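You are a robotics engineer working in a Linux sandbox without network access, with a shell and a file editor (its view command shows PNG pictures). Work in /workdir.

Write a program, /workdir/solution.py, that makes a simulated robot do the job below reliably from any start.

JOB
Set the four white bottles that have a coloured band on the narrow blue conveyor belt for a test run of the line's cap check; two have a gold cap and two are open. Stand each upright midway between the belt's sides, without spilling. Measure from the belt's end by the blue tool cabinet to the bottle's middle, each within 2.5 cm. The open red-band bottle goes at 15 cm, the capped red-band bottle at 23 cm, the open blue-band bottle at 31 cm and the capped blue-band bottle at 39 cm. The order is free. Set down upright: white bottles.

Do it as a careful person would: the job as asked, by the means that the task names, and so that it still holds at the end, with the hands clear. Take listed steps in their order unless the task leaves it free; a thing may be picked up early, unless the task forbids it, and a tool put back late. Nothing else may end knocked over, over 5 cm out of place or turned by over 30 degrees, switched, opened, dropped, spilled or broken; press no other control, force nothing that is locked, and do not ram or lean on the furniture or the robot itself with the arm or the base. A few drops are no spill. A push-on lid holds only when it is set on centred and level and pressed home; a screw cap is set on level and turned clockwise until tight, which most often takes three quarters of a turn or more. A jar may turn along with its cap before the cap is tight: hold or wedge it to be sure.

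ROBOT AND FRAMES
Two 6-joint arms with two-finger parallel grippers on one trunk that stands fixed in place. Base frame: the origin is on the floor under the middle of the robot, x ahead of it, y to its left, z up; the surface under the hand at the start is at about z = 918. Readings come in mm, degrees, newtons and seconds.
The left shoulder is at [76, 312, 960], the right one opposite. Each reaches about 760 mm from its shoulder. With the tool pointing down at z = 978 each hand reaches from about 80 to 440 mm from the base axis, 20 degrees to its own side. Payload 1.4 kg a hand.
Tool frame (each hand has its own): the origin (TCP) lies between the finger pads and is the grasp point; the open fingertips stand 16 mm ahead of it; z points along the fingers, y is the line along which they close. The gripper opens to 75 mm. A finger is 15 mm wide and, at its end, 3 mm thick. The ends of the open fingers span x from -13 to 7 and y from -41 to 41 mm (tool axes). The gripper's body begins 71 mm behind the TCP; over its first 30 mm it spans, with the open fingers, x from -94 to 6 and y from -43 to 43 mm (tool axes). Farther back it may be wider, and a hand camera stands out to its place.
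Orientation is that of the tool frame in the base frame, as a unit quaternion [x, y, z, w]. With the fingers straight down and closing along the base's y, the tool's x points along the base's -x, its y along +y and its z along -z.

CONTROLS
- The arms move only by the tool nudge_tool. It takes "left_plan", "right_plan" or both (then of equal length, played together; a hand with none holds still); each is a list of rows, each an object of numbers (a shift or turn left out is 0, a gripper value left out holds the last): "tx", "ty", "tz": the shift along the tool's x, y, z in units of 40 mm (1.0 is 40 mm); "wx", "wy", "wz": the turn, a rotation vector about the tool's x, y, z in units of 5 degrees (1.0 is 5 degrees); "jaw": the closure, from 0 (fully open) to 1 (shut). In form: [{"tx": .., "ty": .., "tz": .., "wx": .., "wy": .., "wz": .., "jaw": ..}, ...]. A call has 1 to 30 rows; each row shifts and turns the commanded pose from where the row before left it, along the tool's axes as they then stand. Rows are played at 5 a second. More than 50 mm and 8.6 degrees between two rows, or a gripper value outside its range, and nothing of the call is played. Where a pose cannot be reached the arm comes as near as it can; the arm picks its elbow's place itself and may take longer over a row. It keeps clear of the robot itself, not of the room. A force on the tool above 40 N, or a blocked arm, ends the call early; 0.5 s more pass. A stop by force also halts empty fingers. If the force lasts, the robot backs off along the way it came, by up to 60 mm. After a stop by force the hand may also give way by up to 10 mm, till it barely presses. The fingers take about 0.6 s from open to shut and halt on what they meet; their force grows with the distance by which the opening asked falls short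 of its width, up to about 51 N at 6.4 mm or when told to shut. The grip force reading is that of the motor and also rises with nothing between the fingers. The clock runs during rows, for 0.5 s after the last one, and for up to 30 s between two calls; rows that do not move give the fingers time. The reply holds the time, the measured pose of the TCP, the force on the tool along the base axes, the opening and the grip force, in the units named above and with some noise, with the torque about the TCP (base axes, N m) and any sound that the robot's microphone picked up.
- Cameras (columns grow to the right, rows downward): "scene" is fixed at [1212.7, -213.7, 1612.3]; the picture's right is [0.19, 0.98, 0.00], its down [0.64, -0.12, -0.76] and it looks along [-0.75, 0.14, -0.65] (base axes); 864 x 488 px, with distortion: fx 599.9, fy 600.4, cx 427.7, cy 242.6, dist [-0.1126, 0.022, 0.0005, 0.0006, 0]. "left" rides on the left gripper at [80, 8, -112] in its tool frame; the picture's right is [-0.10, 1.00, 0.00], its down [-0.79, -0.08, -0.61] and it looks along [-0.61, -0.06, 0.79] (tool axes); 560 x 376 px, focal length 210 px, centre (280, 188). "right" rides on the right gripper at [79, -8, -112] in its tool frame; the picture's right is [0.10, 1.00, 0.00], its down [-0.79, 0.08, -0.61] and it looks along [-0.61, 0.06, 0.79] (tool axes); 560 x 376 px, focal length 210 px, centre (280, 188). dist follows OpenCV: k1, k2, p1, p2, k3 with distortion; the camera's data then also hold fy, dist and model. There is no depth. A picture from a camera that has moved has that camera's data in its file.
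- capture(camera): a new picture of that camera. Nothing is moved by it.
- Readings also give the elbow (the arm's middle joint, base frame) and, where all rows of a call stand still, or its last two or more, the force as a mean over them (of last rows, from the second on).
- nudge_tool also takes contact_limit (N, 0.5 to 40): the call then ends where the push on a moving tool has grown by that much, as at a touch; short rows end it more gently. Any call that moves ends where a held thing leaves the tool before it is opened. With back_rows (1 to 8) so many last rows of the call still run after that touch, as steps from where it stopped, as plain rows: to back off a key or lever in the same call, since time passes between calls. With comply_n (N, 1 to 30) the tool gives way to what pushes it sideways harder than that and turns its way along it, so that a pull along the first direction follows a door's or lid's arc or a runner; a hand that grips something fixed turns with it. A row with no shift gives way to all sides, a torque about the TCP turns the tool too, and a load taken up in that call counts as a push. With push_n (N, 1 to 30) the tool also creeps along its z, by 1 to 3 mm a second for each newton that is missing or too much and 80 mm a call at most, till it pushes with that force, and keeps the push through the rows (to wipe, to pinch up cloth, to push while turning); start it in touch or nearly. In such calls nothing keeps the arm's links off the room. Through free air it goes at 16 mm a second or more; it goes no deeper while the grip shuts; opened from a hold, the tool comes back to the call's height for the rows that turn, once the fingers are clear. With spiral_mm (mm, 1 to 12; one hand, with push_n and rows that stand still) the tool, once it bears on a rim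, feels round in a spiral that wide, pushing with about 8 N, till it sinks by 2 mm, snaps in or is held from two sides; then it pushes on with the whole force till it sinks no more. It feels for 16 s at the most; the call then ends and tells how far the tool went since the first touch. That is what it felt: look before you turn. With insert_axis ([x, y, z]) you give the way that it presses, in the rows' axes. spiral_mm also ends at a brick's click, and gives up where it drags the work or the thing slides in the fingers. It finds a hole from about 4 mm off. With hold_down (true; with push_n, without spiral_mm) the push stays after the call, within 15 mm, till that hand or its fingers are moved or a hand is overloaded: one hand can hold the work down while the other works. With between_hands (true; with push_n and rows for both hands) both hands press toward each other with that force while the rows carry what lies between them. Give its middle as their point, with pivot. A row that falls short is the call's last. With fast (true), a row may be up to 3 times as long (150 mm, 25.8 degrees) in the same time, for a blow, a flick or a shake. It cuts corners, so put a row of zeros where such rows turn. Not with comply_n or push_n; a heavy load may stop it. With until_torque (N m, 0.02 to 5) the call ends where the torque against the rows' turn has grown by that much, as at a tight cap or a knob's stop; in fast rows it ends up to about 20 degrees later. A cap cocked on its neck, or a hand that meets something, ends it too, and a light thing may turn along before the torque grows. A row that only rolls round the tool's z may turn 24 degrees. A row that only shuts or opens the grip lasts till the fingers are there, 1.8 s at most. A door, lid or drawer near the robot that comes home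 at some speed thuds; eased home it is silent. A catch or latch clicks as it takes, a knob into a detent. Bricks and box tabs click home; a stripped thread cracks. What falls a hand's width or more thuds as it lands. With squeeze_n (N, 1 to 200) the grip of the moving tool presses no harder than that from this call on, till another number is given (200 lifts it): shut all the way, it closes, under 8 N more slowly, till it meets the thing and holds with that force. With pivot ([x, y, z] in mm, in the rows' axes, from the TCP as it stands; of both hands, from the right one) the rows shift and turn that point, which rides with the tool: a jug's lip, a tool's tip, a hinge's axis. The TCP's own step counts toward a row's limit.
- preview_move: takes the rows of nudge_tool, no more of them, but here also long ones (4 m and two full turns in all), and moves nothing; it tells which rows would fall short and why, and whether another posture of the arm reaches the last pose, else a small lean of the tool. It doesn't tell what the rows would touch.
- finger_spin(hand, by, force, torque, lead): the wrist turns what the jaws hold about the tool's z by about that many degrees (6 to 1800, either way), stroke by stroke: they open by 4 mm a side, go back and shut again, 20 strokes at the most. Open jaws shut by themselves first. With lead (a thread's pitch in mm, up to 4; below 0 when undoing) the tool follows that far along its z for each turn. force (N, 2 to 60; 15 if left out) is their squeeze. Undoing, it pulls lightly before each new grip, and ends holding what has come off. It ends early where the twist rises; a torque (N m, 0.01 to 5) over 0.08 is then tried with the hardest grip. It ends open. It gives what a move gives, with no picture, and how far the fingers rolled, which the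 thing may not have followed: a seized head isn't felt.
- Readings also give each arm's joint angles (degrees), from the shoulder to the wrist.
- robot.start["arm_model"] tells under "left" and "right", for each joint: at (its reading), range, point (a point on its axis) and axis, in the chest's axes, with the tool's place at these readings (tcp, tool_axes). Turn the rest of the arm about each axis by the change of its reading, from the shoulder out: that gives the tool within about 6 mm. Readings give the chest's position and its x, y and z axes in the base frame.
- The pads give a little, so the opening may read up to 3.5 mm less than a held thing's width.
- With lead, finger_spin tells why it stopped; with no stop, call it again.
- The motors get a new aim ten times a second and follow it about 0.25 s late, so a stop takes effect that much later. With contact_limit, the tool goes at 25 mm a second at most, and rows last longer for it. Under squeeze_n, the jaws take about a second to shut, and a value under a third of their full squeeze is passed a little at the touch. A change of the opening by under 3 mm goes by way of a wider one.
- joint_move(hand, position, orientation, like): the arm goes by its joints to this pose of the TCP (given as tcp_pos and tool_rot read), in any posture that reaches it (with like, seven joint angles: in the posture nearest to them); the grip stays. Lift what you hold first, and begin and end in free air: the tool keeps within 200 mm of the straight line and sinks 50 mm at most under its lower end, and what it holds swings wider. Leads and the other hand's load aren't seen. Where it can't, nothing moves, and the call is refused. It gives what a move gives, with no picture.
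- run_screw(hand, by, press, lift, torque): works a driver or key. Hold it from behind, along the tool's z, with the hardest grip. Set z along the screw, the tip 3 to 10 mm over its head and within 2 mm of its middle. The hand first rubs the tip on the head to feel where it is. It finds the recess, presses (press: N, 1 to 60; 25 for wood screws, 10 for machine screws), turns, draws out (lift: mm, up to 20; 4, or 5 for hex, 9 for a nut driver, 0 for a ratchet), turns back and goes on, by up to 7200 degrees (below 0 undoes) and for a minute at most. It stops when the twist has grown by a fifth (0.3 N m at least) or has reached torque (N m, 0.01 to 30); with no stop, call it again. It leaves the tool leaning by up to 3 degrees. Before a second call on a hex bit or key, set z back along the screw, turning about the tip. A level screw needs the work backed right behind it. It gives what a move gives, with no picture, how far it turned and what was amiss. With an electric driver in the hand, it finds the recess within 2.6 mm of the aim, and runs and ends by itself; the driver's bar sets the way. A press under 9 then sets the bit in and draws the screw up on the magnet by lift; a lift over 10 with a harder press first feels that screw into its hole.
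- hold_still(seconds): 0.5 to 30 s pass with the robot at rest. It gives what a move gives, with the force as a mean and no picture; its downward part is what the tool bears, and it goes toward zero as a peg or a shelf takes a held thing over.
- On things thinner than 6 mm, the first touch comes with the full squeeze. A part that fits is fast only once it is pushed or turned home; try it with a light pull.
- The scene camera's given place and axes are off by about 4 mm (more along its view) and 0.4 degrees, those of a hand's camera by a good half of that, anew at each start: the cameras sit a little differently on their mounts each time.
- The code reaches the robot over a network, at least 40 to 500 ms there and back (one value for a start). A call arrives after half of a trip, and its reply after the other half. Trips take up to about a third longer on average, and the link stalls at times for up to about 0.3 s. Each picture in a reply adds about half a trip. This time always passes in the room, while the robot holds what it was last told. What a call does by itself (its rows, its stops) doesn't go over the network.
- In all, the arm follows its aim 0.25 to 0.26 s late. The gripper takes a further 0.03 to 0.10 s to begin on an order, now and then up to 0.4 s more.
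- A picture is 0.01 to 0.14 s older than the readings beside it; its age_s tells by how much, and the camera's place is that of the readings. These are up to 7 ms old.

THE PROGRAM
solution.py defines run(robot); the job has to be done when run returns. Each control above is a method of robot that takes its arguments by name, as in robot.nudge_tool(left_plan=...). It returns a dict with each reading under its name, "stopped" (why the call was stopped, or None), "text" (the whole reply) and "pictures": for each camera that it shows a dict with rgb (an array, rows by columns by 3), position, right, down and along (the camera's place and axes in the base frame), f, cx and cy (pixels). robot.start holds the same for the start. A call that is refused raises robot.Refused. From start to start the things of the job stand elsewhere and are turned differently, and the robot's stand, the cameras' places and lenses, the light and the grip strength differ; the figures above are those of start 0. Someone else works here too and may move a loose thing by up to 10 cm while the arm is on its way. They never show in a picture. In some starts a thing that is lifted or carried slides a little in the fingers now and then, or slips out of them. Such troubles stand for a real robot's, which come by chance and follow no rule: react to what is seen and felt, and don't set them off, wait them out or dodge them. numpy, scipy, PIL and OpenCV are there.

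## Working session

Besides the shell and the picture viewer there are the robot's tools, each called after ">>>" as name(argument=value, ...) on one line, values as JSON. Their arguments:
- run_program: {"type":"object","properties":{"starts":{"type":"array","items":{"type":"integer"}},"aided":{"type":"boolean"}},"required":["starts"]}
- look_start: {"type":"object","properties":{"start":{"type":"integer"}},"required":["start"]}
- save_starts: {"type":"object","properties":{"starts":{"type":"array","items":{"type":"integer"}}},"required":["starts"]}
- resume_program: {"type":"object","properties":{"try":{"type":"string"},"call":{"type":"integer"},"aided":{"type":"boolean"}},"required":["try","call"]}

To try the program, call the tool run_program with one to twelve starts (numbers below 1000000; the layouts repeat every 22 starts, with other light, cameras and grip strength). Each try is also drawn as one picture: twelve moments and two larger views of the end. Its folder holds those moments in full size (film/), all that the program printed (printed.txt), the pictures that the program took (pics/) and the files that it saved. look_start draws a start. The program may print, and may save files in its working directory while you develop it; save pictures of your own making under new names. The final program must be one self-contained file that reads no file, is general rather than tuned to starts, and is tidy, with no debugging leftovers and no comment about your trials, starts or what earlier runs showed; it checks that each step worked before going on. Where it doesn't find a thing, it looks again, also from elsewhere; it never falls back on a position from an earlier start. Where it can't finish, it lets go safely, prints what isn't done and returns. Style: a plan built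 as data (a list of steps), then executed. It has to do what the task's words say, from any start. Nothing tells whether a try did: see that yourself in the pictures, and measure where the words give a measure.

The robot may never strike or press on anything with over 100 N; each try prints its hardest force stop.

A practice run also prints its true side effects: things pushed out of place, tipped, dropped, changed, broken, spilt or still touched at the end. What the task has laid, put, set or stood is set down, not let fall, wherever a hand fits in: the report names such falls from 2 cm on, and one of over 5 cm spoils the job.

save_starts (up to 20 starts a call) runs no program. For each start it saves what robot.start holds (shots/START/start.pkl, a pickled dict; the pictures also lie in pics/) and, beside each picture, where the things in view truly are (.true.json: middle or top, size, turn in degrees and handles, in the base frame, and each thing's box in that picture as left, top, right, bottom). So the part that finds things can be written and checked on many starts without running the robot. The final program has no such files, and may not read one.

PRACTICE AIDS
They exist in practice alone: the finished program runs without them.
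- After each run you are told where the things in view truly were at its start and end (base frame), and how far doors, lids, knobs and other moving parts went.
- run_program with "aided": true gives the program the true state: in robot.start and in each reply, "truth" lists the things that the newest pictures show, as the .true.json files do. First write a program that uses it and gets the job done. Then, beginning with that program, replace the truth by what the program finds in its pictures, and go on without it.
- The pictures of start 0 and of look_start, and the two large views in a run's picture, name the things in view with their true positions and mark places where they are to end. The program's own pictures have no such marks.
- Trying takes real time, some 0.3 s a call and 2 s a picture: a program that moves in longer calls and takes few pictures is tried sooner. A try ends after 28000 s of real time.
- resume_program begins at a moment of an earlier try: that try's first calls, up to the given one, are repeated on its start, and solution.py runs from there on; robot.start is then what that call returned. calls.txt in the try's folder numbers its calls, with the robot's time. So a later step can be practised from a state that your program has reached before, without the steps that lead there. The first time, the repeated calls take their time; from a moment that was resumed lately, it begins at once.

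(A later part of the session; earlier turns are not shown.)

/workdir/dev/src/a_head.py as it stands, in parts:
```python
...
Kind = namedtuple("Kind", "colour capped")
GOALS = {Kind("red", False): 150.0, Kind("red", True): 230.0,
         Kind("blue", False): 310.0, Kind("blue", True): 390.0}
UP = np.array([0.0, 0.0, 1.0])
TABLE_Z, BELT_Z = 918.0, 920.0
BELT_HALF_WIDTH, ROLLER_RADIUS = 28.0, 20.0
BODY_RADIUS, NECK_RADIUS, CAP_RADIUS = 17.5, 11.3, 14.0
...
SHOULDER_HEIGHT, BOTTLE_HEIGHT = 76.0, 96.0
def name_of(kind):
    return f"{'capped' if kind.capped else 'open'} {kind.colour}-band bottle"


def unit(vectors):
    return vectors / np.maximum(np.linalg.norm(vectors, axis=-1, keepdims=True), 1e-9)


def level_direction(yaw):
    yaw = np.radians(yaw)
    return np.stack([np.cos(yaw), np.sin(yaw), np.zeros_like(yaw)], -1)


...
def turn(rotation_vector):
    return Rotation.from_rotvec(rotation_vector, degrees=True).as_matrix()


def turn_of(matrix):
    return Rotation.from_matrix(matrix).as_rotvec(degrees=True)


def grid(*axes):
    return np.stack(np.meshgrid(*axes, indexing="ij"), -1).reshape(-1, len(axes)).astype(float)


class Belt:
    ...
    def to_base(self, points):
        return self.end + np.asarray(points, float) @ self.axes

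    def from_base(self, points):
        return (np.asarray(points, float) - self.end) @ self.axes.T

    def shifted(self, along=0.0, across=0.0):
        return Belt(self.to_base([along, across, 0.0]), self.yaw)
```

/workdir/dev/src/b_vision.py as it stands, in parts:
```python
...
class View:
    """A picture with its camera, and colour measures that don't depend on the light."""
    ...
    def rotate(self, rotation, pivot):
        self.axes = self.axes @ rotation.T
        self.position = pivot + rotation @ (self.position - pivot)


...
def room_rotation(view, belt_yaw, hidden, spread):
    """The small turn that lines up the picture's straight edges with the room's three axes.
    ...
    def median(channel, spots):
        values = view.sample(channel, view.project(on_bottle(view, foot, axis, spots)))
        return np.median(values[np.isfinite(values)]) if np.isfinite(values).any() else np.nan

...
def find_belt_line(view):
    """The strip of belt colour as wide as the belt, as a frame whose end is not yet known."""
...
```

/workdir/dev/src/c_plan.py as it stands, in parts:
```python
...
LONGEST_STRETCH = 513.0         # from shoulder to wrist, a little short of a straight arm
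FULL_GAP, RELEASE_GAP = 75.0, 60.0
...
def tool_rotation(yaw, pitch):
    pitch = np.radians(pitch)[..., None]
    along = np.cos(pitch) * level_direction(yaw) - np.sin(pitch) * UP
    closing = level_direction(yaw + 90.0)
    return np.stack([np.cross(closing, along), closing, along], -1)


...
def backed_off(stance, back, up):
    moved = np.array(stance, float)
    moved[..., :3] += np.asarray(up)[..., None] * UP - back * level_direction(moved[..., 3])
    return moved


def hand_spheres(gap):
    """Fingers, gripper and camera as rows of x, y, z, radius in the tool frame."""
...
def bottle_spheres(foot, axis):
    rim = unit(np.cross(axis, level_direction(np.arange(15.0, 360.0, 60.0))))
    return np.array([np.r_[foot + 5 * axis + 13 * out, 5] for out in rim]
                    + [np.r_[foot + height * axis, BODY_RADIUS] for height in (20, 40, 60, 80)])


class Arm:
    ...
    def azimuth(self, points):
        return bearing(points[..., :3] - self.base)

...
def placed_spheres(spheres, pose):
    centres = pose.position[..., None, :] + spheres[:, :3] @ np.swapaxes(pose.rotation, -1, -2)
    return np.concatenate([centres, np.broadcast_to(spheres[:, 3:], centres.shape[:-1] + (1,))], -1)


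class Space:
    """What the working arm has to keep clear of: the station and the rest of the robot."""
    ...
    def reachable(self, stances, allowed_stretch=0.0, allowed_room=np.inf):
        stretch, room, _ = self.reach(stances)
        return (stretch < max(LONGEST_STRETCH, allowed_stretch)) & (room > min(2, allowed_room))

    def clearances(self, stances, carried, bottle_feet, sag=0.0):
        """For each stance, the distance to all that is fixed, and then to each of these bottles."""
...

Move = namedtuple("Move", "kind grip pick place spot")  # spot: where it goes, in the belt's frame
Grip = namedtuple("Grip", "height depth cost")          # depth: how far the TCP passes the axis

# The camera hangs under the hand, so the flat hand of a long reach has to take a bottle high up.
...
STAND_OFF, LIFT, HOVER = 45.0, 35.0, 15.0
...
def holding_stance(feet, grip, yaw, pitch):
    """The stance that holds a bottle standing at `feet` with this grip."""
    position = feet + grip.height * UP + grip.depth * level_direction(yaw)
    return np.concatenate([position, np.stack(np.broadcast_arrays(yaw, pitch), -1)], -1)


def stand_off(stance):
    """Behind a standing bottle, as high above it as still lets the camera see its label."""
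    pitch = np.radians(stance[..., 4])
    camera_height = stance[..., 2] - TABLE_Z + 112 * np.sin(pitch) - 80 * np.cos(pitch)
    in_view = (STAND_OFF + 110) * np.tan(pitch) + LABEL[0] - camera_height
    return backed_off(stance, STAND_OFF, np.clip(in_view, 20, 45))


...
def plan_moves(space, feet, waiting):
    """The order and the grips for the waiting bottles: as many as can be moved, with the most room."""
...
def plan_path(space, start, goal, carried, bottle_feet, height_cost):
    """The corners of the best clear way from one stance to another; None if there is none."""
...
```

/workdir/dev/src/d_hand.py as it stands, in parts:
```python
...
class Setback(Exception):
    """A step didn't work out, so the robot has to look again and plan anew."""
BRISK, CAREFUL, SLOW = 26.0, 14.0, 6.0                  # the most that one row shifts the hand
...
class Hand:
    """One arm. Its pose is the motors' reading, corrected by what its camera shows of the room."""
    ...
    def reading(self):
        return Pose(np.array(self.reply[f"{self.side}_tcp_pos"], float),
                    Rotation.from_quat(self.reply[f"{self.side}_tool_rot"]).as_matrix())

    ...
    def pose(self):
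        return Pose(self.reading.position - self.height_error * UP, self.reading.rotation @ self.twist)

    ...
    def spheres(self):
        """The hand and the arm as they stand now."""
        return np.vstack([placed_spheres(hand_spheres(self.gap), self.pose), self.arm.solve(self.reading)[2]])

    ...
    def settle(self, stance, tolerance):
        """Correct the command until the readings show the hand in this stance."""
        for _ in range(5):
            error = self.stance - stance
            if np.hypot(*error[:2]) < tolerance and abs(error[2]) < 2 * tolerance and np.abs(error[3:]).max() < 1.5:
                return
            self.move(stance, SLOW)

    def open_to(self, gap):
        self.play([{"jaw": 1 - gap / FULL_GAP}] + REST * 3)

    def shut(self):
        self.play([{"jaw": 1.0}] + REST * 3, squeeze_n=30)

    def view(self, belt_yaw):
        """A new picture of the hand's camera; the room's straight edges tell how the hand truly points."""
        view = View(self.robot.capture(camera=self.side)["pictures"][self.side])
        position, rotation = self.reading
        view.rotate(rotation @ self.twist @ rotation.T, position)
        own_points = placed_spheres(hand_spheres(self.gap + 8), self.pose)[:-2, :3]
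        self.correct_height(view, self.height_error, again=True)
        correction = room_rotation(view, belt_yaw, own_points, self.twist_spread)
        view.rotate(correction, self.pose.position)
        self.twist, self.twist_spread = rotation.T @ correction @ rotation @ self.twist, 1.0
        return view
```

```bash
cd /workdir && python - <<'EOF'
s=open('dev/src/d_hand.py').read()
i=s.index('    def view(self, belt_yaw):')
s=s[:i]+'''    def view(self, belt_yaw):
        """A new picture of the hand's camera; the room's straight edges tell how the hand truly points."""
        view = View(self.robot.capture(camera=self.side)["pictures"][self.side])
        position, rotation = self.reading
        view.rotate(rotation @ self.twist @ rotation.T, position)
        view.position -= self.height_error * UP
        own_points = placed_spheres(hand_spheres(self.gap + 8), self.pose)[:, :3]
        correction = room_rotation(view, belt_yaw, own_points, self.twist_spread)
        view.rotate(correction, self.pose.position)
        self.twist, self.twist_spread = rotation.T @ correction @ rotation @ self.twist, 1.0
        return view

    def correct_height(self, view, error):
        """Things of known height appear too high by `error` in this view."""
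        self.height_error += error
        view.position -= error * UP
'''
open('dev/src/d_hand.py','w').write(s)

s=open('dev/src/c_plan.py').read()
s=s.replace('''Move = namedtuple("Move", "kind grip pick place spot")  # spot: where it goes, in the belt's frame
Grip = namedtuple("Grip", "height depth cost")          # depth: how far the TCP passes the axis
''','''Move = namedtuple("Move", "kind grip pick place spot")  # spot: where it goes, in the belt's frame
Grip = namedtuple("Grip", "height depth cost")          # depth: how far the TCP passes the bottle's axis
''')
open('dev/src/c_plan.py','w').write(s)
EOF
cat > dev/src/e_job.py <<'EOF'


# ---------------------------------------------------------------- the job

Held = namedtuple("Held", "kind foot axis")             # the bottle in the hand, in the tool frame

# A lookout faces the point (u, v), with the TCP this far from the arm's base, this high and this steep.
TABLE_LOOKOUTS = ((260, 220, 190, 1140, 55), (80, 220, 220, 1140, 55), (450, 200, 240, 1160, 55),
                  (150, 80, 360, 1130, 55), (400, 80, 360, 1130, 55))
BELT_LOOKOUTS = ((110, 0, 410, 1120, 50), (250, 0, 390, 1120, 50), (30, 0, 370, 1140, 50), (180, 0, 450, 1100, 50))
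ABOVE_BOTTLES = TABLE_Z + BOTTLE_HEIGHT + 45            # a height of the TCP
LONGEST_LEG = 130.0
ALONG_TOLERANCE, ACROSS_TOLERANCE = 18.0, 8.0
EMPTY_GAP = 15.0


def require(condition, problem):
    if not condition:
        raise Setback(problem)


def distance(a, b):
    return np.hypot(*(a[:2] - b[:2]))


class Job:
    """What is known of the station, and the steps that plans are made of."""

    def __init__(self, robot):
        self.robot = robot
        self.hands = [Hand(robot, side) for side in ("left", "right")]
        self.hand = self.belt = self.held = None
        self.feet, self.done = {}, set()
        self.scene_shift = np.zeros(3)                  # from the scene camera's places to the hand's

    # -------- seeing

    def on_surface(self, points):
        """These points, dropped onto the belt or the table."""
        on_belt = np.abs(self.belt.from_base(points)[..., 1:2]) < BELT_HALF_WIDTH
        return points * [1, 1, 0] + np.where(on_belt, BELT_Z, TABLE_Z) * UP

    def held_foot(self):
        return self.hand.pose.position + self.hand.pose.rotation @ self.held.foot

    def standing_bottles(self, view, height_spread):
        """The sightings, by kind, of the bottles that stand on the table or the belt."""
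        places = self.on_surface(self.belt.to_base(grid(np.arange(-80, 660, 3), np.arange(-30, 420, 3), [0])))
        found = {}
        for sighting in find_bottles(view, places, height_spread=height_spread):
            kind = Kind(sighting.colour, sighting.gold > 0.5)
            if abs(sighting.gold - 0.5) < 0.3:          # its top is hard to make out
                kind = next((known for known, foot in self.feet.items()
                             if known.colour == kind.colour and distance(foot, sighting.foot) < 20), None)
            if self.held and sighting.colour == self.held.kind.colour:
                sight_line = unit(sighting.foot + 30 * UP - view.position)
                if np.linalg.norm(np.cross(self.held_foot() + 30 * UP - view.position, sight_line)) < 35:
                    continue
            if kind and sighting.quality > 0.55 and not (self.held and kind == self.held.kind):
                found.setdefault(kind, sighting)
        return found

    def look(self):
        """Look with the hand's camera. Gives the view and the feet of the bottles seen standing."""
        view = self.hand.view(self.belt.yaw)
        seen = self.standing_bottles(view, 5.0)
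        errors = np.array([(s.foot - self.on_surface(s.foot))[2] for s in seen.values()])
        weights = np.array([1 / s.height_doubt ** 2 for s in seen.values()])
        self.hand.correct_height(view, errors @ weights / (weights.sum() + 1))
        feet = {kind: self.on_surface(sighting.foot) for kind, sighting in seen.items()}
        self.feet.update(feet)
        return view, feet

    def scene_feet(self):
        view = View(self.robot.capture(camera="scene")["pictures"]["scene"])
        view.position += self.scene_shift
        return {kind: self.on_surface(s.foot) for kind, s in self.standing_bottles(view, 0.1).items()}

    def look_around(self):
        """Look with both cameras; the scene camera only tells of bottles that have clearly moved."""
        for kind, foot in self.scene_feet().items():
            if kind not in self.feet or distance(foot, self.feet[kind]) > 20:
                self.feet[kind] = foot
        return self.look()

    def close_look(self, kind, expected):
        """The foot of the bottle in front of the hand."""
        foot = self.look()[1].get(kind)
        if foot is None:
            foot = self.look()[1].get(kind)
        require(foot is not None and distance(foot, expected) < 20, f"the {name_of(kind)} isn't where it was")
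        return foot

    def check_grip(self, view):
        """Measure how the bottle sits in the fingers now."""
        kind, foot, axis = self.held
        require(self.hand.gap > EMPTY_GAP, f"the {name_of(kind)} has left the fingers")
        changes = grid(np.arange(-24, 25, 6), np.arange(-42, 10, 3), np.arange(-9, 10, 3))  # tilt, slide, depth
        rotations = self.hand.pose.rotation @ turn(changes[:, :1] * [0, 1, 0])
        feet = foot + changes[:, 1:2] * axis + changes[:, 2:] * np.cross([0, -1, 0], axis)
        sightings = find_bottles(view, self.hand.pose.position + np.einsum("nij,nj->ni", rotations, feet),
                                 rotations @ axis, height_spread=5.0, tilt_spread=6.0)
        sighting = next((s for s in sightings if s.colour == kind.colour), None)
        require(sighting, f"the {name_of(kind)} isn't seen in the fingers")
        position, rotation = self.hand.pose
        self.held = Held(kind, (sighting.foot - position) @ rotation, sighting.axis @ rotation)

    # -------- getting about

    def space(self):
        idle = next(hand for hand in self.hands if hand is not self.hand)
        return Space(self.belt, self.hand.arm, self.hand.twist, idle.spheres())

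    def obstacles(self):
        return [foot for kind, foot in self.feet.items() if not (self.held and kind == self.held.kind)]

    def is_free(self, stance, gap, apart_from=None):
        """Whether the hand reaches this stance and has room there."""
        space, others = self.space(), [foot for kind, foot in self.feet.items() if kind != apart_from]
        return space.reachable(stance, LONGEST_STRETCH + 3) and space.clearances(stance, hand_spheres(gap), others).min() > 3

    def route(self, goal):
        """Stances on a clear way to the goal, close enough together to keep the arm's sag small."""
        carried = hand_spheres(self.hand.gap)
        if self.held:
            carried = np.vstack([carried, bottle_spheres(self.held.foot, self.held.axis)])
        corners = plan_path(self.space(), self.hand.stance, goal, carried, self.obstacles(), 6 if self.held else 0)
        require(corners is not None, "there is no clear way")
        stances = []
        for start, end in zip(corners, corners[1:]):
            count = int(np.ceil((np.linalg.norm((end - start) * [1, 1, 1, 2, 2]) - 3) / LONGEST_LEG))
            stances += list(np.linspace(start, end, count + 1)[1:])
        return stances

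    def travel(self, goal, pace=BRISK):
        for stance in self.route(goal):
            self.hand.move(stance, pace)

    def go_to_lookout(self, u, v, radius, height, pitch):
        yaw = self.hand.arm.azimuth(self.belt.to_base([u, v, 0]))
        self.travel(np.r_[(self.hand.arm.base + radius * level_direction(yaw))[:2], height, yaw, pitch])

    # -------- handling the held bottle

    def stance_for(self, foot, yaw):
        """The stance in which the held bottle is upright with its foot at this point."""
        pitch = np.degrees(np.arctan2(-self.held.axis[2], -self.held.axis[0]))
        return np.r_[foot - tool_rotation(yaw, pitch) @ self.held.foot, yaw, pitch]

    def carry_to(self, foot, yaw):
        """Bring the held bottle low over a place, making a new way whenever something has shifted."""
        kind = self.held.kind
        for _ in range(6):
            require(self.is_free(self.stance_for(foot, yaw), RELEASE_GAP, kind),
                    f"the {name_of(kind)} can't be set down there as it is held")
            if self.held_foot()[2] < TABLE_Z + HOVER:
                self.hand.move(backed_off(self.hand.stance, 0, TABLE_Z + LIFT - self.held_foot()[2]), SLOW)
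            grip, obstacles = self.held.foot, np.array(self.obstacles())
            for stance in self.route(self.stance_for(foot + HOVER * UP, yaw)):
                self.hand.move(stance, CAREFUL)
                self.check_grip(self.look()[0])
                if np.linalg.norm(self.held.foot - grip) > 4 or np.abs(self.obstacles() - obstacles).max() > 15:
                    break
            else:
                return
        raise Setback(f"the {name_of(kind)} doesn't arrive")

    def lower_onto(self, foot, yaw):
        """Lower the held bottle till the hand stops sinking, and take the pressure off again."""
        self.hand.settle(self.stance_for(foot + HOVER * UP, yaw), 2.0)
        self.hand.move(self.stance_for(foot + 4 * UP, yaw), SLOW)
        pressed = 0.0                                   # how far the command has sunk without the hand
        for _ in range(12):
            before = self.held_foot()
            aside = (foot - before) * [1, 1, 0] if pressed < 3 else np.zeros(3)
            self.hand.shift(0.5 * aside - 4 * UP, SLOW)
            sunk = before[2] - self.held_foot()[2]
            pressed = max(pressed + 4 - sunk, 0)
            if sunk < 1 and pressed > (9 if self.held_foot()[2] < foot[2] + 6 else 20):
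                self.hand.shift((pressed - 3) * UP, SLOW)
                return
        raise Setback(f"the {name_of(self.held.kind)} doesn't come to rest")

    def let_go(self):
        """Open the fingers and draw them back from the standing bottle."""
        self.feet[self.held.kind] = self.on_surface(self.held_foot())
        self.held = None
        self.hand.open_to(RELEASE_GAP)
        self.hand.move(stand_off(self.hand.stance), CAREFUL)

    # -------- steps: getting the picture

    def find_belt(self):
        """Find the belt roughly, and take the arm that is nearer to the bottles' places."""
        for camera in ("scene", "left", "right"):
            if self.belt:
                return
            view = View(self.robot.capture(camera=camera)["pictures"][camera])
            line = find_belt_line(view)
            fit = line and fit_belt(view, line.shifted(find_belt_end(view, line)[0]), np.arange(0, 900, 8), yaw_spread=1)
            if fit:
                self.belt = fit.belt.shifted(find_belt_end(view, fit.belt)[0])
                middle = self.belt.to_base([np.mean(list(GOALS.values())), 0, 0])
                self.hand = min(self.hands, key=lambda hand: distance(hand.arm.base, middle))
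                self.feet = self.scene_feet()
        require(self.belt, "the belt isn't found")

    def free_hand(self):
        """Stand whatever is still held on a safe spot, and raise the empty hand above the bottles."""
        if self.held and self.hand.gap > EMPTY_GAP:
            yaw, here = self.hand.stance[3], self.on_surface(self.held_foot())
            if not 80 < self.belt.from_base(here)[1] < 370 and self.held.kind in self.feet:
                here = self.feet.pop(self.held.kind)
                yaw = self.hand.arm.azimuth(here)
                self.carry_to(here, yaw)
            self.lower_onto(here, yaw)
        if self.held:
            self.let_go()
        if self.hand.stance[2] < ABOVE_BOTTLES + 20:
            self.hand.move(backed_off(self.hand.stance, 0, ABOVE_BOTTLES + 25 - self.hand.stance[2]), CAREFUL)
        self.hand.open_to(FULL_GAP)

    def find_bottles(self):
        """Find all four bottles, from as many lookouts as that takes."""
        found = {}
        for lookout in TABLE_LOOKOUTS:
            self.go_to_lookout(*lookout)
            found.update(self.look()[1])
            from_scene = self.scene_feet()
            shifts = [(found[kind] - foot) * [1, 1, 0] for kind, foot in from_scene.items() if kind in found]
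            shift = np.median(shifts, axis=0) if len(shifts) > 1 else np.zeros(3)
            self.scene_shift += shift
            found = {kind: foot + shift for kind, foot in from_scene.items()} | found
            if len(found) == len(GOALS):
                break
        self.feet = found
        self.done &= set(found)
        require(found, "no bottle is found")

    def measure_belt(self):
        """Measure the belt from above till two views agree on its end, and the bottles on it."""
        ends, spots = [], {}
        for lookout in BELT_LOOKOUTS:
            self.go_to_lookout(*lookout)
            view, feet = self.look()
            fit = fit_belt(view, self.belt, np.arange(0, 480, 5))
            if not fit:
                continue
            along, shown = find_belt_end(view, fit.belt)
            self.belt = fit.belt
            spots.update({kind: self.belt.from_base(foot) for kind, foot in feet.items()})
            agreeing = [end for end in ends if abs(end - along) < 8]
            if shown and agreeing:
                along = np.mean(agreeing + [along])
                self.belt = self.belt.shifted(along)
                self.done = {kind for kind, (u, v, _) in spots.items()
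                             if abs(u - along - GOALS[kind]) < ALONG_TOLERANCE and abs(v) < ACROSS_TOLERANCE}
                return
            ends += [along] if shown else []
        raise Setback("the belt's end can't be made out")

    # -------- steps: moving one bottle

    def check_move(self, move):
        foot = backed_off(move.pick, move.grip.depth, 0)
        require(move.kind in self.feet and distance(self.feet[move.kind], foot) < 20,
                f"the {name_of(move.kind)} isn't where it was")
        require(self.is_free(self.pick_stance(move), FULL_GAP, move.kind)
                and self.is_free(move.place, RELEASE_GAP, move.kind), "something has come in the way")

    def pick_stance(self, move):
        return holding_stance(self.feet[move.kind], move.grip, *move.pick[3:])

    def approach(self, move):
        """Come over the bottle, see that all is as planned, and go down behind it."""
        self.check_move(move)
        for back, pitch in ((70, np.clip(move.pick[4] + 10, 38, 55)), (STAND_OFF, move.pick[4])):
            above = np.r_[backed_off(move.pick, back, 0)[:2], ABOVE_BOTTLES, move.pick[3], pitch]
            if self.is_free(above, FULL_GAP):
                self.travel(above)
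                break
        self.look_around()
        self.check_move(move)
        self.travel(stand_off(self.pick_stance(move)), CAREFUL)

    def grasp(self, move):
        """Bring the fingers round the bottle by sight and shut them."""
        self.close_look(move.kind, self.feet[move.kind])
        self.check_move(move)
        self.hand.settle(stand_off(self.pick_stance(move)), 4.0)
        self.hand.move(backed_off(self.pick_stance(move), 3, 3), CAREFUL)
        for _ in range(3):
            self.close_look(move.kind, self.feet[move.kind])
            if distance(self.hand.stance, self.pick_stance(move)) < 2.5 and abs(self.hand.stance[2] - self.pick_stance(move)[2]) < 4:
                break
            self.hand.settle(self.pick_stance(move), 1.5)
        position, rotation = self.hand.pose
        self.held = Held(move.kind, (self.feet[move.kind] - position) @ rotation, UP @ rotation)
        self.done.discard(move.kind)
        self.hand.shut()
        radius = BODY_RADIUS if move.grip.height < SHOULDER_HEIGHT else CAP_RADIUS if move.kind.capped else NECK_RADIUS
        require(abs(self.hand.gap + 1 - 2 * radius) < 5, f"the fingers haven't shut well on the {name_of(move.kind)}")

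    def lift(self, move):
        self.hand.move(backed_off(self.hand.stance, 0, LIFT), SLOW)
        self.check_grip(self.look_around()[0])

    def carry(self, move):
        self.carry_to(self.belt.to_base(move.spot), move.place[3])

    def set_down(self, move):
        """Stand the bottle on the belt, again if the picture then shows it off the middle."""
        for allowed in (3.0, 3.0, 4.0, ACROSS_TOLERANCE):
            self.lower_onto(self.belt.to_base(move.spot), move.place[3])
            view = self.hand.view(self.belt.yaw)
            self.check_grip(view)
            self.hand.correct_height(view, self.held_foot()[2] - BELT_Z)
            fit = fit_belt(view, self.belt, move.spot[0] + np.arange(-140, 141, 4))
            self.belt = fit.belt if fit else self.belt
            along, across, _ = self.belt.from_base(self.held_foot()) - move.spot
            if abs(across) < allowed and abs(along) < 2 * allowed:
                return
            self.hand.move(self.stance_for(self.held_foot() + HOVER * UP, move.place[3]), SLOW)
        raise Setback(f"the {name_of(move.kind)} doesn't get to the belt's middle")

    def release(self, move):
        self.let_go()
        self.close_look(move.kind, self.feet[move.kind])


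Step = namedtuple("Step", "action arguments", defaults=[()])

SURVEY = [Step(Job.find_belt), Step(Job.free_hand), Step(Job.find_bottles), Step(Job.measure_belt)]
MOST_PLANS = 10


def make_plan(job):
    """The steps that take the bottles which aren't yet in place to the belt."""
    moves = plan_moves(job.space(), job.feet, [kind for kind in job.feet if kind not in job.done])
    require(moves, "no bottle that is left can be taken")
    plan = []
    for move in moves:
        plan += [Step(Job.find_bottles)] if plan else []
        plan += [Step(action, (move,))
                 for action in (Job.approach, Job.grasp, Job.lift, Job.carry, Job.set_down, Job.release)]
        plan += [Step(Job.free_hand)]
    return plan


def execute(job, plan):
    for step in plan:
        step.action(job, *step.arguments)


def run(robot):
    job = Job(robot)
    for plans_left in range(MOST_PLANS, -1, -1):
        try:
            execute(job, SURVEY)
            if len(job.done) == len(GOALS) or not plans_left:
                break
            execute(job, make_plan(job))
        except (Setback, robot.Refused) as problem:
            print(f"Looking again, as {problem}.")
    for kind, along in GOALS.items():
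        print(f"{'Done' if kind in job.done else 'NOT DONE'}: the {name_of(kind)} at {along / 10:.0f} cm.")
EOF
cat > dev/src/z_debug.py <<'EOF'


# ======== development only
import functools, time, pickle
np.set_printoptions(precision=1, suppress=True, linewidth=220)
_LOG = []
def _k(kind): return kind.colour[0] + 'oc'[int(kind.capped)]
def _wrap(cls, name, show):
    f = getattr(cls, name)
    @functools.wraps(f)
    def g(self, *a, **k):
        r = f(self, *a, **k)
        t = show(self, r, *a)
        if t: _P(name, t)
        return r
    setattr(cls, name, g)
_F = open('trace.txt', 'w')
def _P(*a):
    print(*a, file=_F); _F.flush()
_S = {'n': 0}
def _truth(job):
    T = _S.get('truth') or []
    return [(t['name'][0], np.array(t['centre']), t.get('tilt')) for t in T if t['name'] in ('reject bottle', 'sample bottle')]
def _terr(job, foot):
    T = _truth(job)
    if not T: return ''
    n, c, tilt = min(T, key=lambda t: np.linalg.norm(t[1] - foot - 46.3 * UP))
    return f" e{(foot + 46.3 * UP - c) @ job.belt.axes.T}" + (f" tilt{tilt}" if tilt else '')
class _Robot:
    def __init__(s, r): s.r = r; s.start = r.start; s.Refused = r.Refused
    def __getattr__(s, n):
        def f(**k):
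            rep = getattr(s.r, n)(**k); _S['n'] += 1
            if n == 'capture': _S['truth'] = rep.get('truth')
            _LOG.append((_S['n'], n, k, {a: b for a, b in rep.items() if a not in ('pictures', 'text')}))
            if rep.get('stopped'): _P('  STOPPED', _S['n'], rep['stopped'])
            extra = [l for l in rep['text'].split('\n') if not l.startswith(('left', 'right', 't:', 'chest'))]
            if n != 'capture' and extra: _P('  TEXT', _S['n'], [e[:150] for e in extra if not e.startswith('truth')])
            return rep
        return f
def _drive(h, r, c, pace):
    j = _S['job']
    return f"#{_S['n']} t{h.reply['t']} at {j.belt.from_base(h.stance[:3])} {h.stance[3:]} lag {(h.reading.position - h.command.position) @ j.belt.axes.T} {turn_of(h.command.rotation.T @ h.reading.rotation)} gap {h.gap}" + (f" foot {j.belt.from_base(j.held_foot())}" if j.held else '')
_wrap(Hand, 'drive', _drive)
_wrap(Hand, 'shut', lambda h, r: f"gap {h.gap}")
_wrap(Hand, 'view', lambda h, r, y: f"#{_S['n']} twist {turn_of(h.twist)} herr {h.height_error:.1f}")
_wrap(Job, 'standing_bottles', lambda j, r, v, s: f"#{_S['n']} " + ' | '.join(f"{_k(k)} {j.belt.from_base(g.foot)} q{g.quality:.1f} g{g.gold:.1f} d{g.height_doubt:.1f}{_terr(j, g.foot)}" for k, g in r.items()))
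_wrap(Job, 'check_grip', lambda j, r, v: f"foot_t {j.held.foot} h {-j.held.foot @ j.held.axis:.1f} pitch {j.stance_for(np.zeros(3), np.array(0.))[4]:.1f} axis {np.degrees((j.hand.pose.rotation @ j.held.axis)[:2])} at {j.belt.from_base(j.held_foot())}{_terr(j, j.held_foot())}")
_fb, _fe = fit_belt, find_belt_end
def fit_belt(view, belt, *a, **k):
    r = _fb(view, belt, *a, **k); _P('  fit_belt', r and (round(belt.from_base(r.belt.end)[1], 1), r.both_sides, r.belt.end[:2], round(r.belt.yaw, 2))); return r
def find_belt_end(view, belt):
    r = _fe(view, belt); _P('  end', round(r[0], 1), r[1], belt.shifted(r[0]).end[:2]); return r
def execute(job, plan):
    _S['job'] = job
    for step in plan:
        m = step.arguments and step.arguments[0]
        _P('==', step.action.__name__, *([_k(m.kind), m.grip[:2], m.pick, m.place, m.spot] if m and step.action.__name__ == 'approach' else []))
        try: step.action(job, *step.arguments)
        except Setback as e: _P('!! SETBACK', e); raise
_run = run
def run(robot):
    t0 = time.process_time()
    try: _run(_Robot(robot))
    finally:
        pickle.dump(_LOG, open('log.pkl', 'wb')); print('calls', _S['n'], 'cpu', round(time.process_time() - t0))
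EOF
cat > dev/build.sh <<'EOF'
#!/bin/bash
cd /workdir/dev/src
cat a_head.py b_vision.py c_plan.py d_hand.py e_job.py > /workdir/solution.py
[ "$1" = dbg ] && cat z_debug.py >> /workdir/solution.py
python -c "import ast;ast.parse(open('/workdir/solution.py').read())" && wc -l /workdir/solution.py
EOF
chmod +x dev/build.sh; dev/build.sh dbg
```

```text
1193 /workdir/solution.py
```

>>> run_program(starts=[0], aided=true)

```text
start 0: the program ran to its end; ended at 555 s after 377 calls; force stops 0; side effects: none; picture: runs/006_start0/film.png
truly, at the start (base frame, mm): sample bottle middle [496.0, -382.0, 964.0], turned -10.0 degrees; belt's tail end top [680.0, -190.0, 920.0], turned -180.0 degrees; sample bottle middle [352.0, -215.0, 964.0], turned 12.0 degrees; reject bottle middle [394.0, -157.0, 964.0], turned -108.0 degrees; reject bottle middle [545.0, -108.0, 964.0], turned -119.0 degrees; stop gate middle [622.0, -356.0, 981.0], turned to 0.0 degrees (shut 0.0, open 90.0); gold cap middle [352.0, -215.0, 1007.0], turned 12.0 degrees; gold cap middle [394.0, -157.0, 1007.0], turned -108.0 degrees; inspection lamp switch middle [500.0, -462.0, 951.0], turned to 0.0 degrees (shut 0.0, open 90.0); speed dial middle [805.0, -325.0, 986.0], turned to 45.0 degrees (shut 0.0, open 90.0); direction switch middle [805.0, -235.0, 986.0], turned to 0.0 degrees (shut 0.0, open 90.0); microfibre cloth middle [549.0, 599.0, 893.0]; white carton middle [790.0, -530.0, 938.0], turned 177.0 degrees; stop button middle [893.0, -270.0, 982.0], slid to -0.0 (shut 0.0, open 4.0); jog button middle [893.0, -205.0, 982.0], slid to -0.0 (shut 0.0, open 4.0); counter reset button middle [893.0, -140.0, 982.0], slid to -0.0 (shut 0.0, open 4.0)
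truly, at the end (base frame, mm): sample bottle middle [679.0, -201.0, 966.0], turned 22.0 degrees; belt's tail end top [680.0, -190.0, 920.0], turned -180.0 degrees; sample bottle middle [676.0, -282.0, 966.0], turned -88.0 degrees; reject bottle middle [675.0, -125.0, 966.0], turned -120.0 degrees; reject bottle middle [677.0, -40.0, 966.0], turned -71.0 degrees; gold cap middle [675.0, -125.0, 1009.0], turned -120.0 degrees; gold cap middle [676.0, -282.0, 1009.0], turned -88.0 degrees; stop gate middle [622.0, -356.0, 981.0], turned to 0.0 degrees (shut 0.0, open 90.0); inspection lamp switch middle [500.0, -462.0, 951.0], turned to 0.0 degrees (shut 0.0, open 90.0); microfibre cloth middle [549.0, 599.0, 893.0]; direction switch middle [805.0, -235.0, 986.0], turned to 0.0 degrees (shut 0.0, open 90.0); speed dial middle [805.0, -325.0, 986.0], turned to 45.0 degrees (shut 0.0, open 90.0)
truly, parts that move: stop gate turns from 0 (shut) to 90 (open) degrees: 0 at the start, 0 to 0 on the way, 0 at the end; inspection lamp switch turns from 0 (shut) to 90 (open) degrees: 0 at the start, 0 to 0 on the way, 0 at the end; speed dial turns from 0 (shut) to 90 (open) degrees: 45 at the start, 45 to 45 on the way, 45 at the end; direction switch turns from 0 (shut) to 90 (open) degrees: 0 at the start, 0 to 0 on the way, 0 at the end; stop button slides from 0 (shut) to 4 (open) mm: -0 at the start, -0 to -0 on the way, -0 at the end; jog button slides from 0 (shut) to 4 (open) mm: -0 at the start, -0 to -0 on the way, -0 at the end; counter reset button slides from 0 (shut) to 4 (open) mm: -0 at the start, -0 to -0 on the way, -0 at the end; main switch turns from 0 (shut) to 90 (open) degrees: 90 at the start, 90 to 90 on the way, 90 at the end
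Looking again, as the capped blue-band bottle isn't seen in the fingers.
Looking again, as the open blue-band bottle isn't where it was.
Done: the open red-band bottle at 15 cm.
Done: the capped red-band bottle at 23 cm.
Done: the open blue-band bottle at 31 cm.
Done: the capped blue-band bottle at 39 cm.
calls 377 cpu 53
```

```bash
cd /workdir && wc runs/006_start0/trace.txt && head -150 runs/006_start0/trace.txt | cut -c1-260
```

```text
  587 10365 55077 runs/006_start0/trace.txt
== find_belt
  end -102.4 True [684.  102.4]
  fit_belt (np.float64(-1.8), np.True_, array([685.8, 102.4]), np.float64(-90.31))
  end -0.3 True [685.8 102.7]
standing_bottles #2 ro [208.4 136.9 918. ] q1.0 g0.0 d0.1 e[-3.  -2.8  0.3] | rc [257.4 289.  918. ] q1.0 g1.0 d0.1 e[-3.8 -1.5  0.3] | bc [315.6 331.1 918. ] q0.9 g1.0 d0.1 e[-3.8 -1.   0.3] | bo [482.8 186.1 918. ] q0.7 g0.0 d0.1 e[-2.9 -1.2  0.3]
== free_hand
drive #3 t3.8 at [ 401.   189.1 1085.6] [ 0.7 61.2] lag [0.  1.8 1.6] [-0.  -0.4  0. ] gap 75.1
== find_bottles
drive #5 t7.4 at [ 384.4  263.4 1098.8] [ 5.7 60.2] lag [ 1.3 -0.7 -1.5] [0.4 0.4 0.6] gap 75.1
drive #6 t9.4 at [ 363.9  341.1 1120.6] [12.1 56.9] lag [ 0.1 -2.3  0.8] [ 0.3 -0.1  0.5] gap 75.1
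drive #7 t11.8 at [ 340.3  445.9 1140.8] [20.2 54.6] lag [-0.9 -1.4  1.6] [-0.1 -0.5  0. ] gap 75.1
view #8 twist [ 0.4 -1.3  3.2] herr 0.0
standing_bottles #8 bc [321.  331.4 918.7] q0.9 g1.0 d1.4 e[ 1.5 -0.7  1. ] | rc [261.9 287.6 917.7] q0.9 g1.0 d1.6 e[ 0.7 -2.8 -0. ] | bo [489.8 184.3 917.5] q0.9 g0.0 d1.4 e[ 4.1 -2.9 -0.2] | ro [211.7 132.1 916.7] q0.8 g0.0 d2.2 e[ 0.2 -7.6 -1. ]
standing_bottles #9 ro [208.4 136.9 918. ] q1.0 g0.0 d0.1 e[-3.  -2.8  0.3] | rc [257.4 289.  918. ] q1.0 g1.0 d0.1 e[-3.8 -1.4  0.3] | bc [315.6 331.1 918. ] q0.9 g1.0 d0.1 e[-3.8 -1.   0.3] | bo [482.8 186.1 918. ] q0.7 g0.0 d0.1 e[-2.9 -1.2  0.3]
== measure_belt
drive #10 t15.3 at [ 313.7  403.  1130.2] [19.3 53.8] lag [-0.   3.8 -3.8] [-0.3  0.8  0.1] gap 75.1
drive #11 t17.5 at [ 273.3  326.4 1129.6] [21.3 51.3] lag [ 1.8  4.6 -2.1] [0.6 0.9 0.5] gap 75.1
drive #12 t19.5 at [ 231.1  251.7 1121.7] [25.  49.5] lag [ 2.8  3.  -0.4] [0.5 0.4 0.7] gap 75.1
view #13 twist [ 0.7 -0.9  3. ] herr -0.1
standing_bottles #13 ro [212.8 138.5 918.3] q0.9 g0.0 d1.1 e[ 1.3 -1.2  0.6]
  fit_belt (np.float64(4.2), np.True_, array([681.7, 102.7]), np.float64(-90.31))
  end -2.1 True [681.7 104.8]
drive #14 t21.8 at [ 247.3  243.7 1118.8] [23.1 50. ] lag [-0.9  0.7 -2.7] [ 0.   0.5 -0. ] gap 75.1
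drive #15 t23.6 at [ 310.2  239.3 1120.2] [14.  49.8] lag [-1.4 -1.3 -2.4] [ 0.   0.3 -0.3] gap 75.1
view #16 twist [ 0.3 -0.9  2.9] herr 0.1
standing_bottles #16 ro [212.4 135.6 917.8] q0.9 g0.0 d1.2 e[0.9 0.  0.1]
  fit_belt (np.float64(2.5), np.True_, array([679.2, 102.7]), np.float64(-90.31))
  end -2.0 True [679.2 104.7]
== approach ro (59.0, 2.0) [ 546.9 -109.2  977.    -8.5   27.5] [680.  -44.1 979.   34.4  27.5] [150.  -0. 920.]
drive #17 t28.1 at [ 288.1  229.4 1105.6] [ 8.7 47.3] lag [ 1.3  0.4 -1.8] [-0.1  0.7 -0.3] gap 75.1
drive #18 t30.4 at [ 206.2  203.6 1059.8] [-8.4 38. ] lag [ 2.8  3.6 -1. ] [-0.1  0.7 -0.6] gap 75.1
standing_bottles #19 rc [264.4 280.7 918. ] q1.0 g1.0 d0.1 e[ 1.1 -3.1  0.3] | ro [215.4 128.6 918. ] q1.0 g0.0 d0.1 e[ 1.9 -4.4  0.3] | bc [322.6 322.9 918. ] q1.0 g1.0 d0.1 e[ 1.1 -2.6  0.3] | bo [489.8 177.8 918. ] q0.7 g0.0 d0.1 e[ 2.  -2.7  0.3]
view #20 twist [ 0.  -0.6  3.3] herr -0.0
standing_bottles #20 ro [213.9 133.6 918.8] q0.9 g0.0 d0.4 e[0.4 0.6 1.1]
drive #21 t33.3 at [ 203.4  183.2 1034.9] [-8.9 31.8] lag [-1.  -0.3 -2.9] [-0.   0.7  0.1] gap 75.1
drive #22 t34.9 at [ 206.3  175.9 1022.1] [-8.4 27.4] lag [-2.4 -0.6 -2.7] [-0.2  0.6  0.2] gap 75.1
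== grasp
view #23 twist [ 0.3 -0.6  3.3] herr 0.7
standing_bottles #23 ro [214.1 133.6 917.6] q0.9 g0.0 d0.1 e[ 0.6  0.6 -0.1]
drive #24 t37.7 at [215.  137.5 987.3] [-8.9 26.5] lag [-1.3  2.3  4.6] [ 0.1 -0.3  0.6] gap 75.1
view #25 twist [ 0.3 -0.5  3.3] herr 0.3
standing_bottles #25 ro [214.3 133.3 917.5] q1.0 g0.3 d0.1 e[ 0.8  0.3 -0.2]
drive #26 t40.0 at [215.1 130.8 972.6] [-8.3 27.8] lag [-0.8  1.8  0.2] [ 0.1 -0.   0.2] gap 75.1
drive #27 t41.4 at [214.6 130.6 974.7] [-8.3 27.8] lag [-0.8  1.1 -2.1] [ 0.   0.2 -0.2] gap 75.1
view #28 twist [ 0.1 -0.6  3.2] herr -0.2
standing_bottles #28 ro [213.8 133.3 918.5] q0.9 g0.6 d0.0 e[0.3 0.3 0.8]
shut gap 32.8
== lift
drive #30 t47.4 at [215.8 131.6 993. ] [-7.8 29.6] lag [  0.4   2.1 -18.3] [ 0.4  2.1 -1.5] gap 32.8 foot [216.  136.2 936.9]
standing_bottles #31 rc [264.4 280.7 918. ] q1.0 g1.0 d0.1 e[ 1.1 -3.1  0.3] | bc [322.6 322.9 918. ] q1.0 g1.0 d0.1 e[ 1.1 -2.6  0.3] | bo [489.8 177.8 918. ] q0.7 g0.0 d0.1 e[ 2.  -2.8  0.3]
view #32 twist [-0.  -0.5  3.1] herr 0.3
standing_bottles #32 
check_grip foot_t [51.9  1.4 23.4] h 56.9 pitch 27.5 axis [2.4 1.4] at [215.3 136.9 936.2] e[1.7 1.9 0.5] tilt3
== carry
drive #33 t50.0 at [ 216.2  131.5 1012.9] [-7.8 29.8] lag [  0.8   2.  -17.3] [ 0.6  2.3 -1.8] gap 32.8 foot [214.4 136.8 956.2]
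view #34 twist [-0.  -0.7  3.1] herr 0.3
standing_bottles #34 
check_grip foot_t [51.9  1.1 23.3] h 56.8 pitch 27.5 axis [2.1 0.3] at [214.8 136.8 956.2] e[2.3 1.8 0.5] tilt2
drive #35 t54.2 at [ 174.6   54.3 1020.8] [17.1 27.7] lag [-0.5  5.7 -8.4] [0.1 1.6 0.2] gap 32.8 foot [172.8  58.7 964. ]
view #36 twist [ 0.3 -0.5  2.9] herr 0.3
standing_bottles #36 
check_grip foot_t [52.1  1.8 23.7] h 57.1 pitch 27.0 axis [ 1.2 -0.8] at [172.4  58.7 963.7] e[1.3 0.4 0. ] tilt1
drive #37 t57.5 at [ 149.6   -4.3 1014.7] [33.9 27.3] lag [-0.3  4.8 -5.6] [0.3 1.4 0.7] gap 32.8 foot [149.4  -0.8 957.6]
view #38 twist [ 0.7 -0.3  2.6] herr 0.3
standing_bottles #38 
check_grip foot_t [51.8  1.9 24.1] h 57.1 pitch 27.2 axis [0.  0.6] at [149.5  -1.2 957.6] e[ 2.7 -0.6 -0.1]
drive #39 t59.4 at [148.8  -4.4 978.6] [34.7 28.4] lag [ -0.9   3.8 -18.9] [-0.1  2.3  0.7] gap 32.8 foot [149.1  -0.5 921.5]
view #40 twist [ 0.6 -0.4  2.5] herr 0.3
standing_bottles #40 
check_grip foot_t [51.7  1.7 23.9] h 56.9 pitch 27.3 axis [0.7 0.8] at [149.2  -0.5 921.7] e[3.4 0.2 1. ] tilt1
== set_down
drive #41 t61.6 at [150.5  -3.3 986. ] [34.6 28. ] lag [ -0.5   3.5 -24.8] [-0.3  3.   0.7] gap 32.8 foot [150.8   0.3 929.1]
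drive #42 t63.0 at [150.7  -4.  993.4] [34.5 27.1] lag [  0.1   2.4 -23.3] [-0.4  2.8  0.5] gap 32.8 foot [150.6  -1.3 936.5]
drive #43 t64.8 at [150.5  -2.5 983.1] [34.4 27.3] lag [  0.6   2.9 -21.2] [-0.4  2.7  0.5] gap 32.8 foot [150.5   0.4 926.2]
drive #44 t66.2 at [149.6  -3.1 984. ] [34.5 27. ] lag [ -0.1   2.5 -16.3] [-0.4  2.4  0.4] gap 32.8 foot [149.5  -0.5 927.1]
drive #45 t67.6 at [149.9  -3.3 978.4] [34.5 27. ] lag [  0.2   2.3 -17.9] [-0.4  2.4  0.4] gap 32.8 foot [149.8  -0.7 921.5]
drive #46 t69.0 at [149.4  -3.6 978.3] [34.4 26.5] lag [ -0.3   2.  -14. ] [-0.2  1.9  0.3] gap 32.8 foot [149.   -1.5 921.4]
drive #47 t70.3 at [149.6  -4.4 978.3] [34.4 26.1] lag [ -0.1   1.2 -10. ] [-0.2  1.5  0.2] gap 32.8 foot [149.1  -2.6 921.3]
drive #48 t72.0 at [150.3  -3.3 978.4] [34.4 26.5] lag [  0.6   2.3 -18. ] [-0.4  2.   0.4] gap 32.8 foot [149.9  -1.  921.5]
view #49 twist [ 0.6 -0.3  2.5] herr 0.3
check_grip foot_t [51.6  1.4 24.2] h 56.9 pitch 27.3 axis [-0.9  0.1] at [150.   -1.4 921.4] e[ 2.2 -1.8  0.7] tilt1
  fit_belt (np.float64(1.4), np.True_, array([677.7, 104.8]), np.float64(-90.31))
== release
drive #51 t76.2 at [ 173.4   28.6 1028.1] [34.  25.4] lag [-2.  -1.3 -6.7] [0.2 0.9 0.3] gap 60.1
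view #52 twist [ 0.7 -0.3  2.6] herr 1.7
standing_bottles #52 ro [151.   -2.4 918.1] q1.0 g0.0 d0.1 e[ 2.2 -1.3 -1.6]
== free_hand
drive #53 t78.7 at [ 175.3   32.2 1096.1] [34.  24.1] lag [-0.1  2.3  5.3] [ 0.4 -0.4 -0.2] gap 60.1
== find_bottles
drive #55 t82.6 at [ 208.4  108.6 1096.2] [31.5 30.9] lag [-0.2 -2.3 -3.3] [-0.1  0.1  0. ] gap 75.4
drive #56 t84.8 at [ 242.7  194.7 1114.4] [28.7 36.7] lag [ 0.9 -2.2 -2.6] [-0.1  0.3 -0.1] gap 75.4
drive #57 t87.0 at [ 273.6  274.3 1127. ] [25.8 41.9] lag [-0.3 -3.5  1.9] [ 0.1 -0.5 -0.2] gap 75.4
drive #58 t89.2 at [ 308.7  358.8 1131.8] [23.3 48.7] lag [ 0.3 -1.4  2.5] [-0.1 -0.6 -0.4] gap 75.4
drive #59 t91.2 at [ 341.3  438.6 1135. ] [20.1 55.9] lag [ 0.1 -0.5 -2.5] [-0.1  0.3 -0.3] gap 75.4
view #60 twist [ 0.5 -1.3  3.2] herr -0.2
standing_bottles #60 rc [264.1 279.7 918.8] q0.9 g1.0 d1.6 e[ 0.8 -2.7  1.1] | bc [323.1 322.9 919.3] q0.9 g1.0 d1.4 e[ 1.5 -1.1  1.6] | bo [491.7 176.6 918.7] q0.9 g0.0 d1.3 e[ 4.  -2.5  1. ]
standing_bottles #61 rc [264.4 279.3 918. ] q1.0 g1.0 d0.1 e[ 1.1 -3.   0.3] | bc [322.6 321.4 918. ] q0.9 g1.0 d0.1 e[ 1.1 -2.6  0.3] | ro [151.1  -6.2 920. ] q0.9 g0.0 d0.1 e[ 2.4 -5.2  0.3] | bo [489.8 176.4 918. ] q0.7 g0.0 d0.1 e[ 2.  -2.7  0.3]
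== approach bc (59.0, 2.0) [ 354.3 -215.4  977.    35.9   32.5] [ 678.9 -280.1  979.   -28.1   32.5] [384.  -0. 920.]
drive #62 t94.1 at [ 354.1  403.7 1093.2] [28.9 47.5] lag [-0.2  0.9  1.5] [0.1 0.3 0.2] gap 75.4
drive #63 t95.7 at [ 363.5  380.2 1060.2] [35.6 42.1] lag [0.1 2.9 2.8] [ 0.4 -0.   0.3] gap 75.4
standing_bottles #64 rc [264.8 279.7 918. ] q1.0 g1.0 d0.1 e[ 1.5 -2.7  0.3] | bc [323.1 321.8 918. ] q0.9 g1.0 d0.1 e[ 1.6 -2.2  0.3] | ro [151.6  -5.8 920. ] q0.9 g0.0 d0.1 e[ 2.8 -4.8  0.3] | bo [490.2 176.7 918. ] q0.7 g0.0 d0.1 e[ 2.4 -2.4  0.3]
view #65 twist [ 1.  -1.1  2.6] herr 0.4
standing_bottles #65 ro [147.4  -9.  921.5] q1.0 g0.0 d1.3 e[-1.4 -7.9  1.8] | bc [320.9 322.8 918. ] q1.0 g1.0 d0.5 e[-0.6 -1.3  0.3] | bo [489.9 177.9 918.2] q0.9 g0.0 d0.4 e[ 2.1 -1.2  0.5]
drive #66 t98.6 at [ 354.   363.2 1036.9] [35.9 36.8] lag [ 1.  -0.4  2.4] [0.3 0.4 0. ] gap 75.4
drive #67 t100.2 at [ 346.5  358.3 1021.2] [36.  32.4] lag [1.2 0.4 1.5] [ 0.3  0.3 -0.1] gap 75.4
== grasp
view #68 twist [ 1.1 -0.8  2.5] herr 0.5
standing_bottles #68 bc [320.6 323.7 917.6] q1.0 g1.0 d0.2 e[-0.9 -0.3 -0.1] | ro [147.4  -6.2 920.3] q0.9 g0.1 d0.6 e[-1.3 -5.1  0.6] | bo [489.  178.7 917.7] q0.8 g0.0 d0.2 e[ 1.2 -0.5 -0. ]
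drive #69 t103.2 at [319.4 324.2 983. ] [36.3 32.3] lag [-0.6  0.2  4.5] [ 0.   0.1 -0.6] gap 75.4
view #70 twist [ 1.2 -0.8  2.5] herr 0.2
standing_bottles #70 bc [320.9 323.5 917.7] q1.0 g1.0 d0.1 e[-0.6 -0.5 -0. ]
drive #71 t105.1 at [320.2 322.  975.6] [35.8 32.3] lag [-0.1  0.3  3.1] [ 0.1 -0.1 -0.5] gap 75.4
view #72 twist [ 0.9 -0.8  2.4] herr -0.1
standing_bottles #72 bc [322.4 323.4 918.2] q1.0 g1.0 d0.1 e[ 0.9 -0.6  0.5]
shut gap 34.5
== lift
drive #74 t111.2 at [321.2 327.5 995.9] [35.7 34.3] lag [  0.8   5.7 -11.4] [-0.6  1.8  1.2] gap 34.5 foot [323.5 331.3 938.6]
standing_bottles #75 rc [264.8 279.7 918. ] q1.0 g1.0 d0.1 e[ 1.5 -2.7  0.3] | ro [151.6  -5.8 920. ] q0.9 g0.0 d0.1 e[ 2.8 -4.8  0.3] | bo [490.2 176.7 918. ] q0.7 g0.0 d0.1 e[ 2.4 -2.4  0.3]
view #76 twist [ 0.9 -0.8  2.6] herr 0.1
standing_bottles #76 ro [148.9 -11.7 920.4] q0.8 g0.0 d0.4 e[  0.1 -10.6   0.7]
check_grip foot_t [48.   1.7 27.8] h 55.4 pitch 31.9 axis [2.4 0.7] at [321.  332.6 940.3] e[ 0.4  1.6 -0.4] tilt2
== carry
drive #77 t114.2 at [ 322.9  327.1 1010.9] [35.3 34.4] lag [  2.5   5.3 -10.9] [-0.5  2.   1.5] gap 34.5 foot [323.7 331.6 955.6]
view #78 twist [ 1.  -0.8  2.7] herr 0.4
standing_bottles #78 ro [143.1 -15.8 919. ] q0.7 g0.0 d0.7 e[ -5.7 -14.7  -0.7]
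check_grip foot_t [48.3  2.2 28. ] h 55.8 pitch 32.0 axis [1.9 1.6] at [323.4 331.9 956. ] e[0.8 0.9 0.3] tilt2
drive #79 t118.3 at [ 339.7  234.  1009.7] [17.2 34.4] lag [  1.4  10.3 -11.7] [-0.4  2.9  0. ] gap 34.5 foot [340.  238.4 954. ]
view #80 twist [ 0.9 -0.9  3.4] herr -0.3
standing_bottles #80 rc [260.6 281.7 918.2] q1.0 g1.0 d0.1 e[-2.7 -0.7  0.5] | ro [149.5  -4.9 921. ] q1.0 g0.0 d0.4 e[ 0.7 -3.8  1.3] | bo [488.4 180.7 917.6] q0.8 g0.0 d0.1 e[ 0.7  1.6 -0.1]
check_grip foot_t [48.   1.5 27.6] h 55.3 pitch 32.0 axis [2.  1.8] at [340.1 238.4 954.5] e[ 0.1  1.5 -0.2] tilt2
drive #81 t122.3 at [ 361.2  128.7 1010.5] [-2.7 32.4] lag [  2.4   8.4 -11.7] [-0.   2.5 -0.5] gap 34.5 foot [360.3 131.1 955.1]
view #82 twist [ 0.3 -0.6  3.2] herr -0.3
standing_bottles #82 ro [145.4  -2.9 919.1] q1.0 g0.0 d0.2 e[-3.4 -1.8 -0.6]
check_grip foot_t [48.4  0.8 27.5] h 55.6 pitch 32.4 axis [0.4 1.1] at [360.8 131.7 955.8] e[-0.7  0.9  0.1] tilt1
drive #83 t125.3 at [ 373.6   62.  1015.1] [-14.9  31.5] lag [ 2.7  5.5 -7. ] [-0.2  1.6 -1. ] gap 34.5 foot [372.7  63.7 959.5]
view #84 twist [ 0.3 -0.5  3.4] herr -1.1
standing_bottles #84 
check_grip foot_t [48.4  0.8 27.3] h 55.5 pitch 32.0 axis [-0.2  0.8] at [372.4  63.9 959.6] e[-1.7  1.2  0.9] tilt1
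drive #85 t128.0 at [ 383.9   -0.7 1010.8] [-28.   31.8] lag [ 0.3  5.5 -6.6] [-0.2  1.5 -1.2] gap 34.5 foot [382.2   1.  955.3]
view #86 twist [ 0.1 -0.4  3.5] herr -1.1
standing_bottles #86 
check_grip foot_t [48.8 -0.1 27. ] h 55.7 pitch 31.9 axis [0.2 0.4] at [382.5   1.8 955.1] e[-2.3  2.2  1.4] tilt1
drive #87 t129.9 at [385.5   0.5 985.9] [-28.3  32.6] lag [ -0.5   6.7 -11.1] [ 0.2  2.3 -1.5] gap 34.5 foot [384.3   3.9 930.3]
view #88 twist [-0.1 -0.5  3.5] herr -1.1
standing_bottles #88 
check_grip foot_t [48.5  0.3 27.1] h 55.5 pitch 32.1 axis [0.7 0.5] at [384.1   3.3 930.5] e[-1.7  2.6  1.8] tilt1
== set_down
drive #89 t131.7 at [385.4  -3.3 992.2] [-28.2  31.5] lag [-0.6  5.6 -9.3] [ 0.1  1.7 -1. ] gap 34.5 foot [383.7  -1.8 936.7]
drive #90 t133.5 at [386.2  -3.  982.8] [-28.3  31.8] lag [ 0.   4.9 -6. ] [ 0.2  1.4 -0.8] gap 34.5 foot [384.6  -1.1 927.3]
drive #91 t134.9 at [385.3  -2.4 978. ] [-28.2  32. ] lag [-0.6  4.9 -6.8] [ 0.2  1.6 -0.9] gap 34.5 foot [383.7  -0.2 922.5]
```

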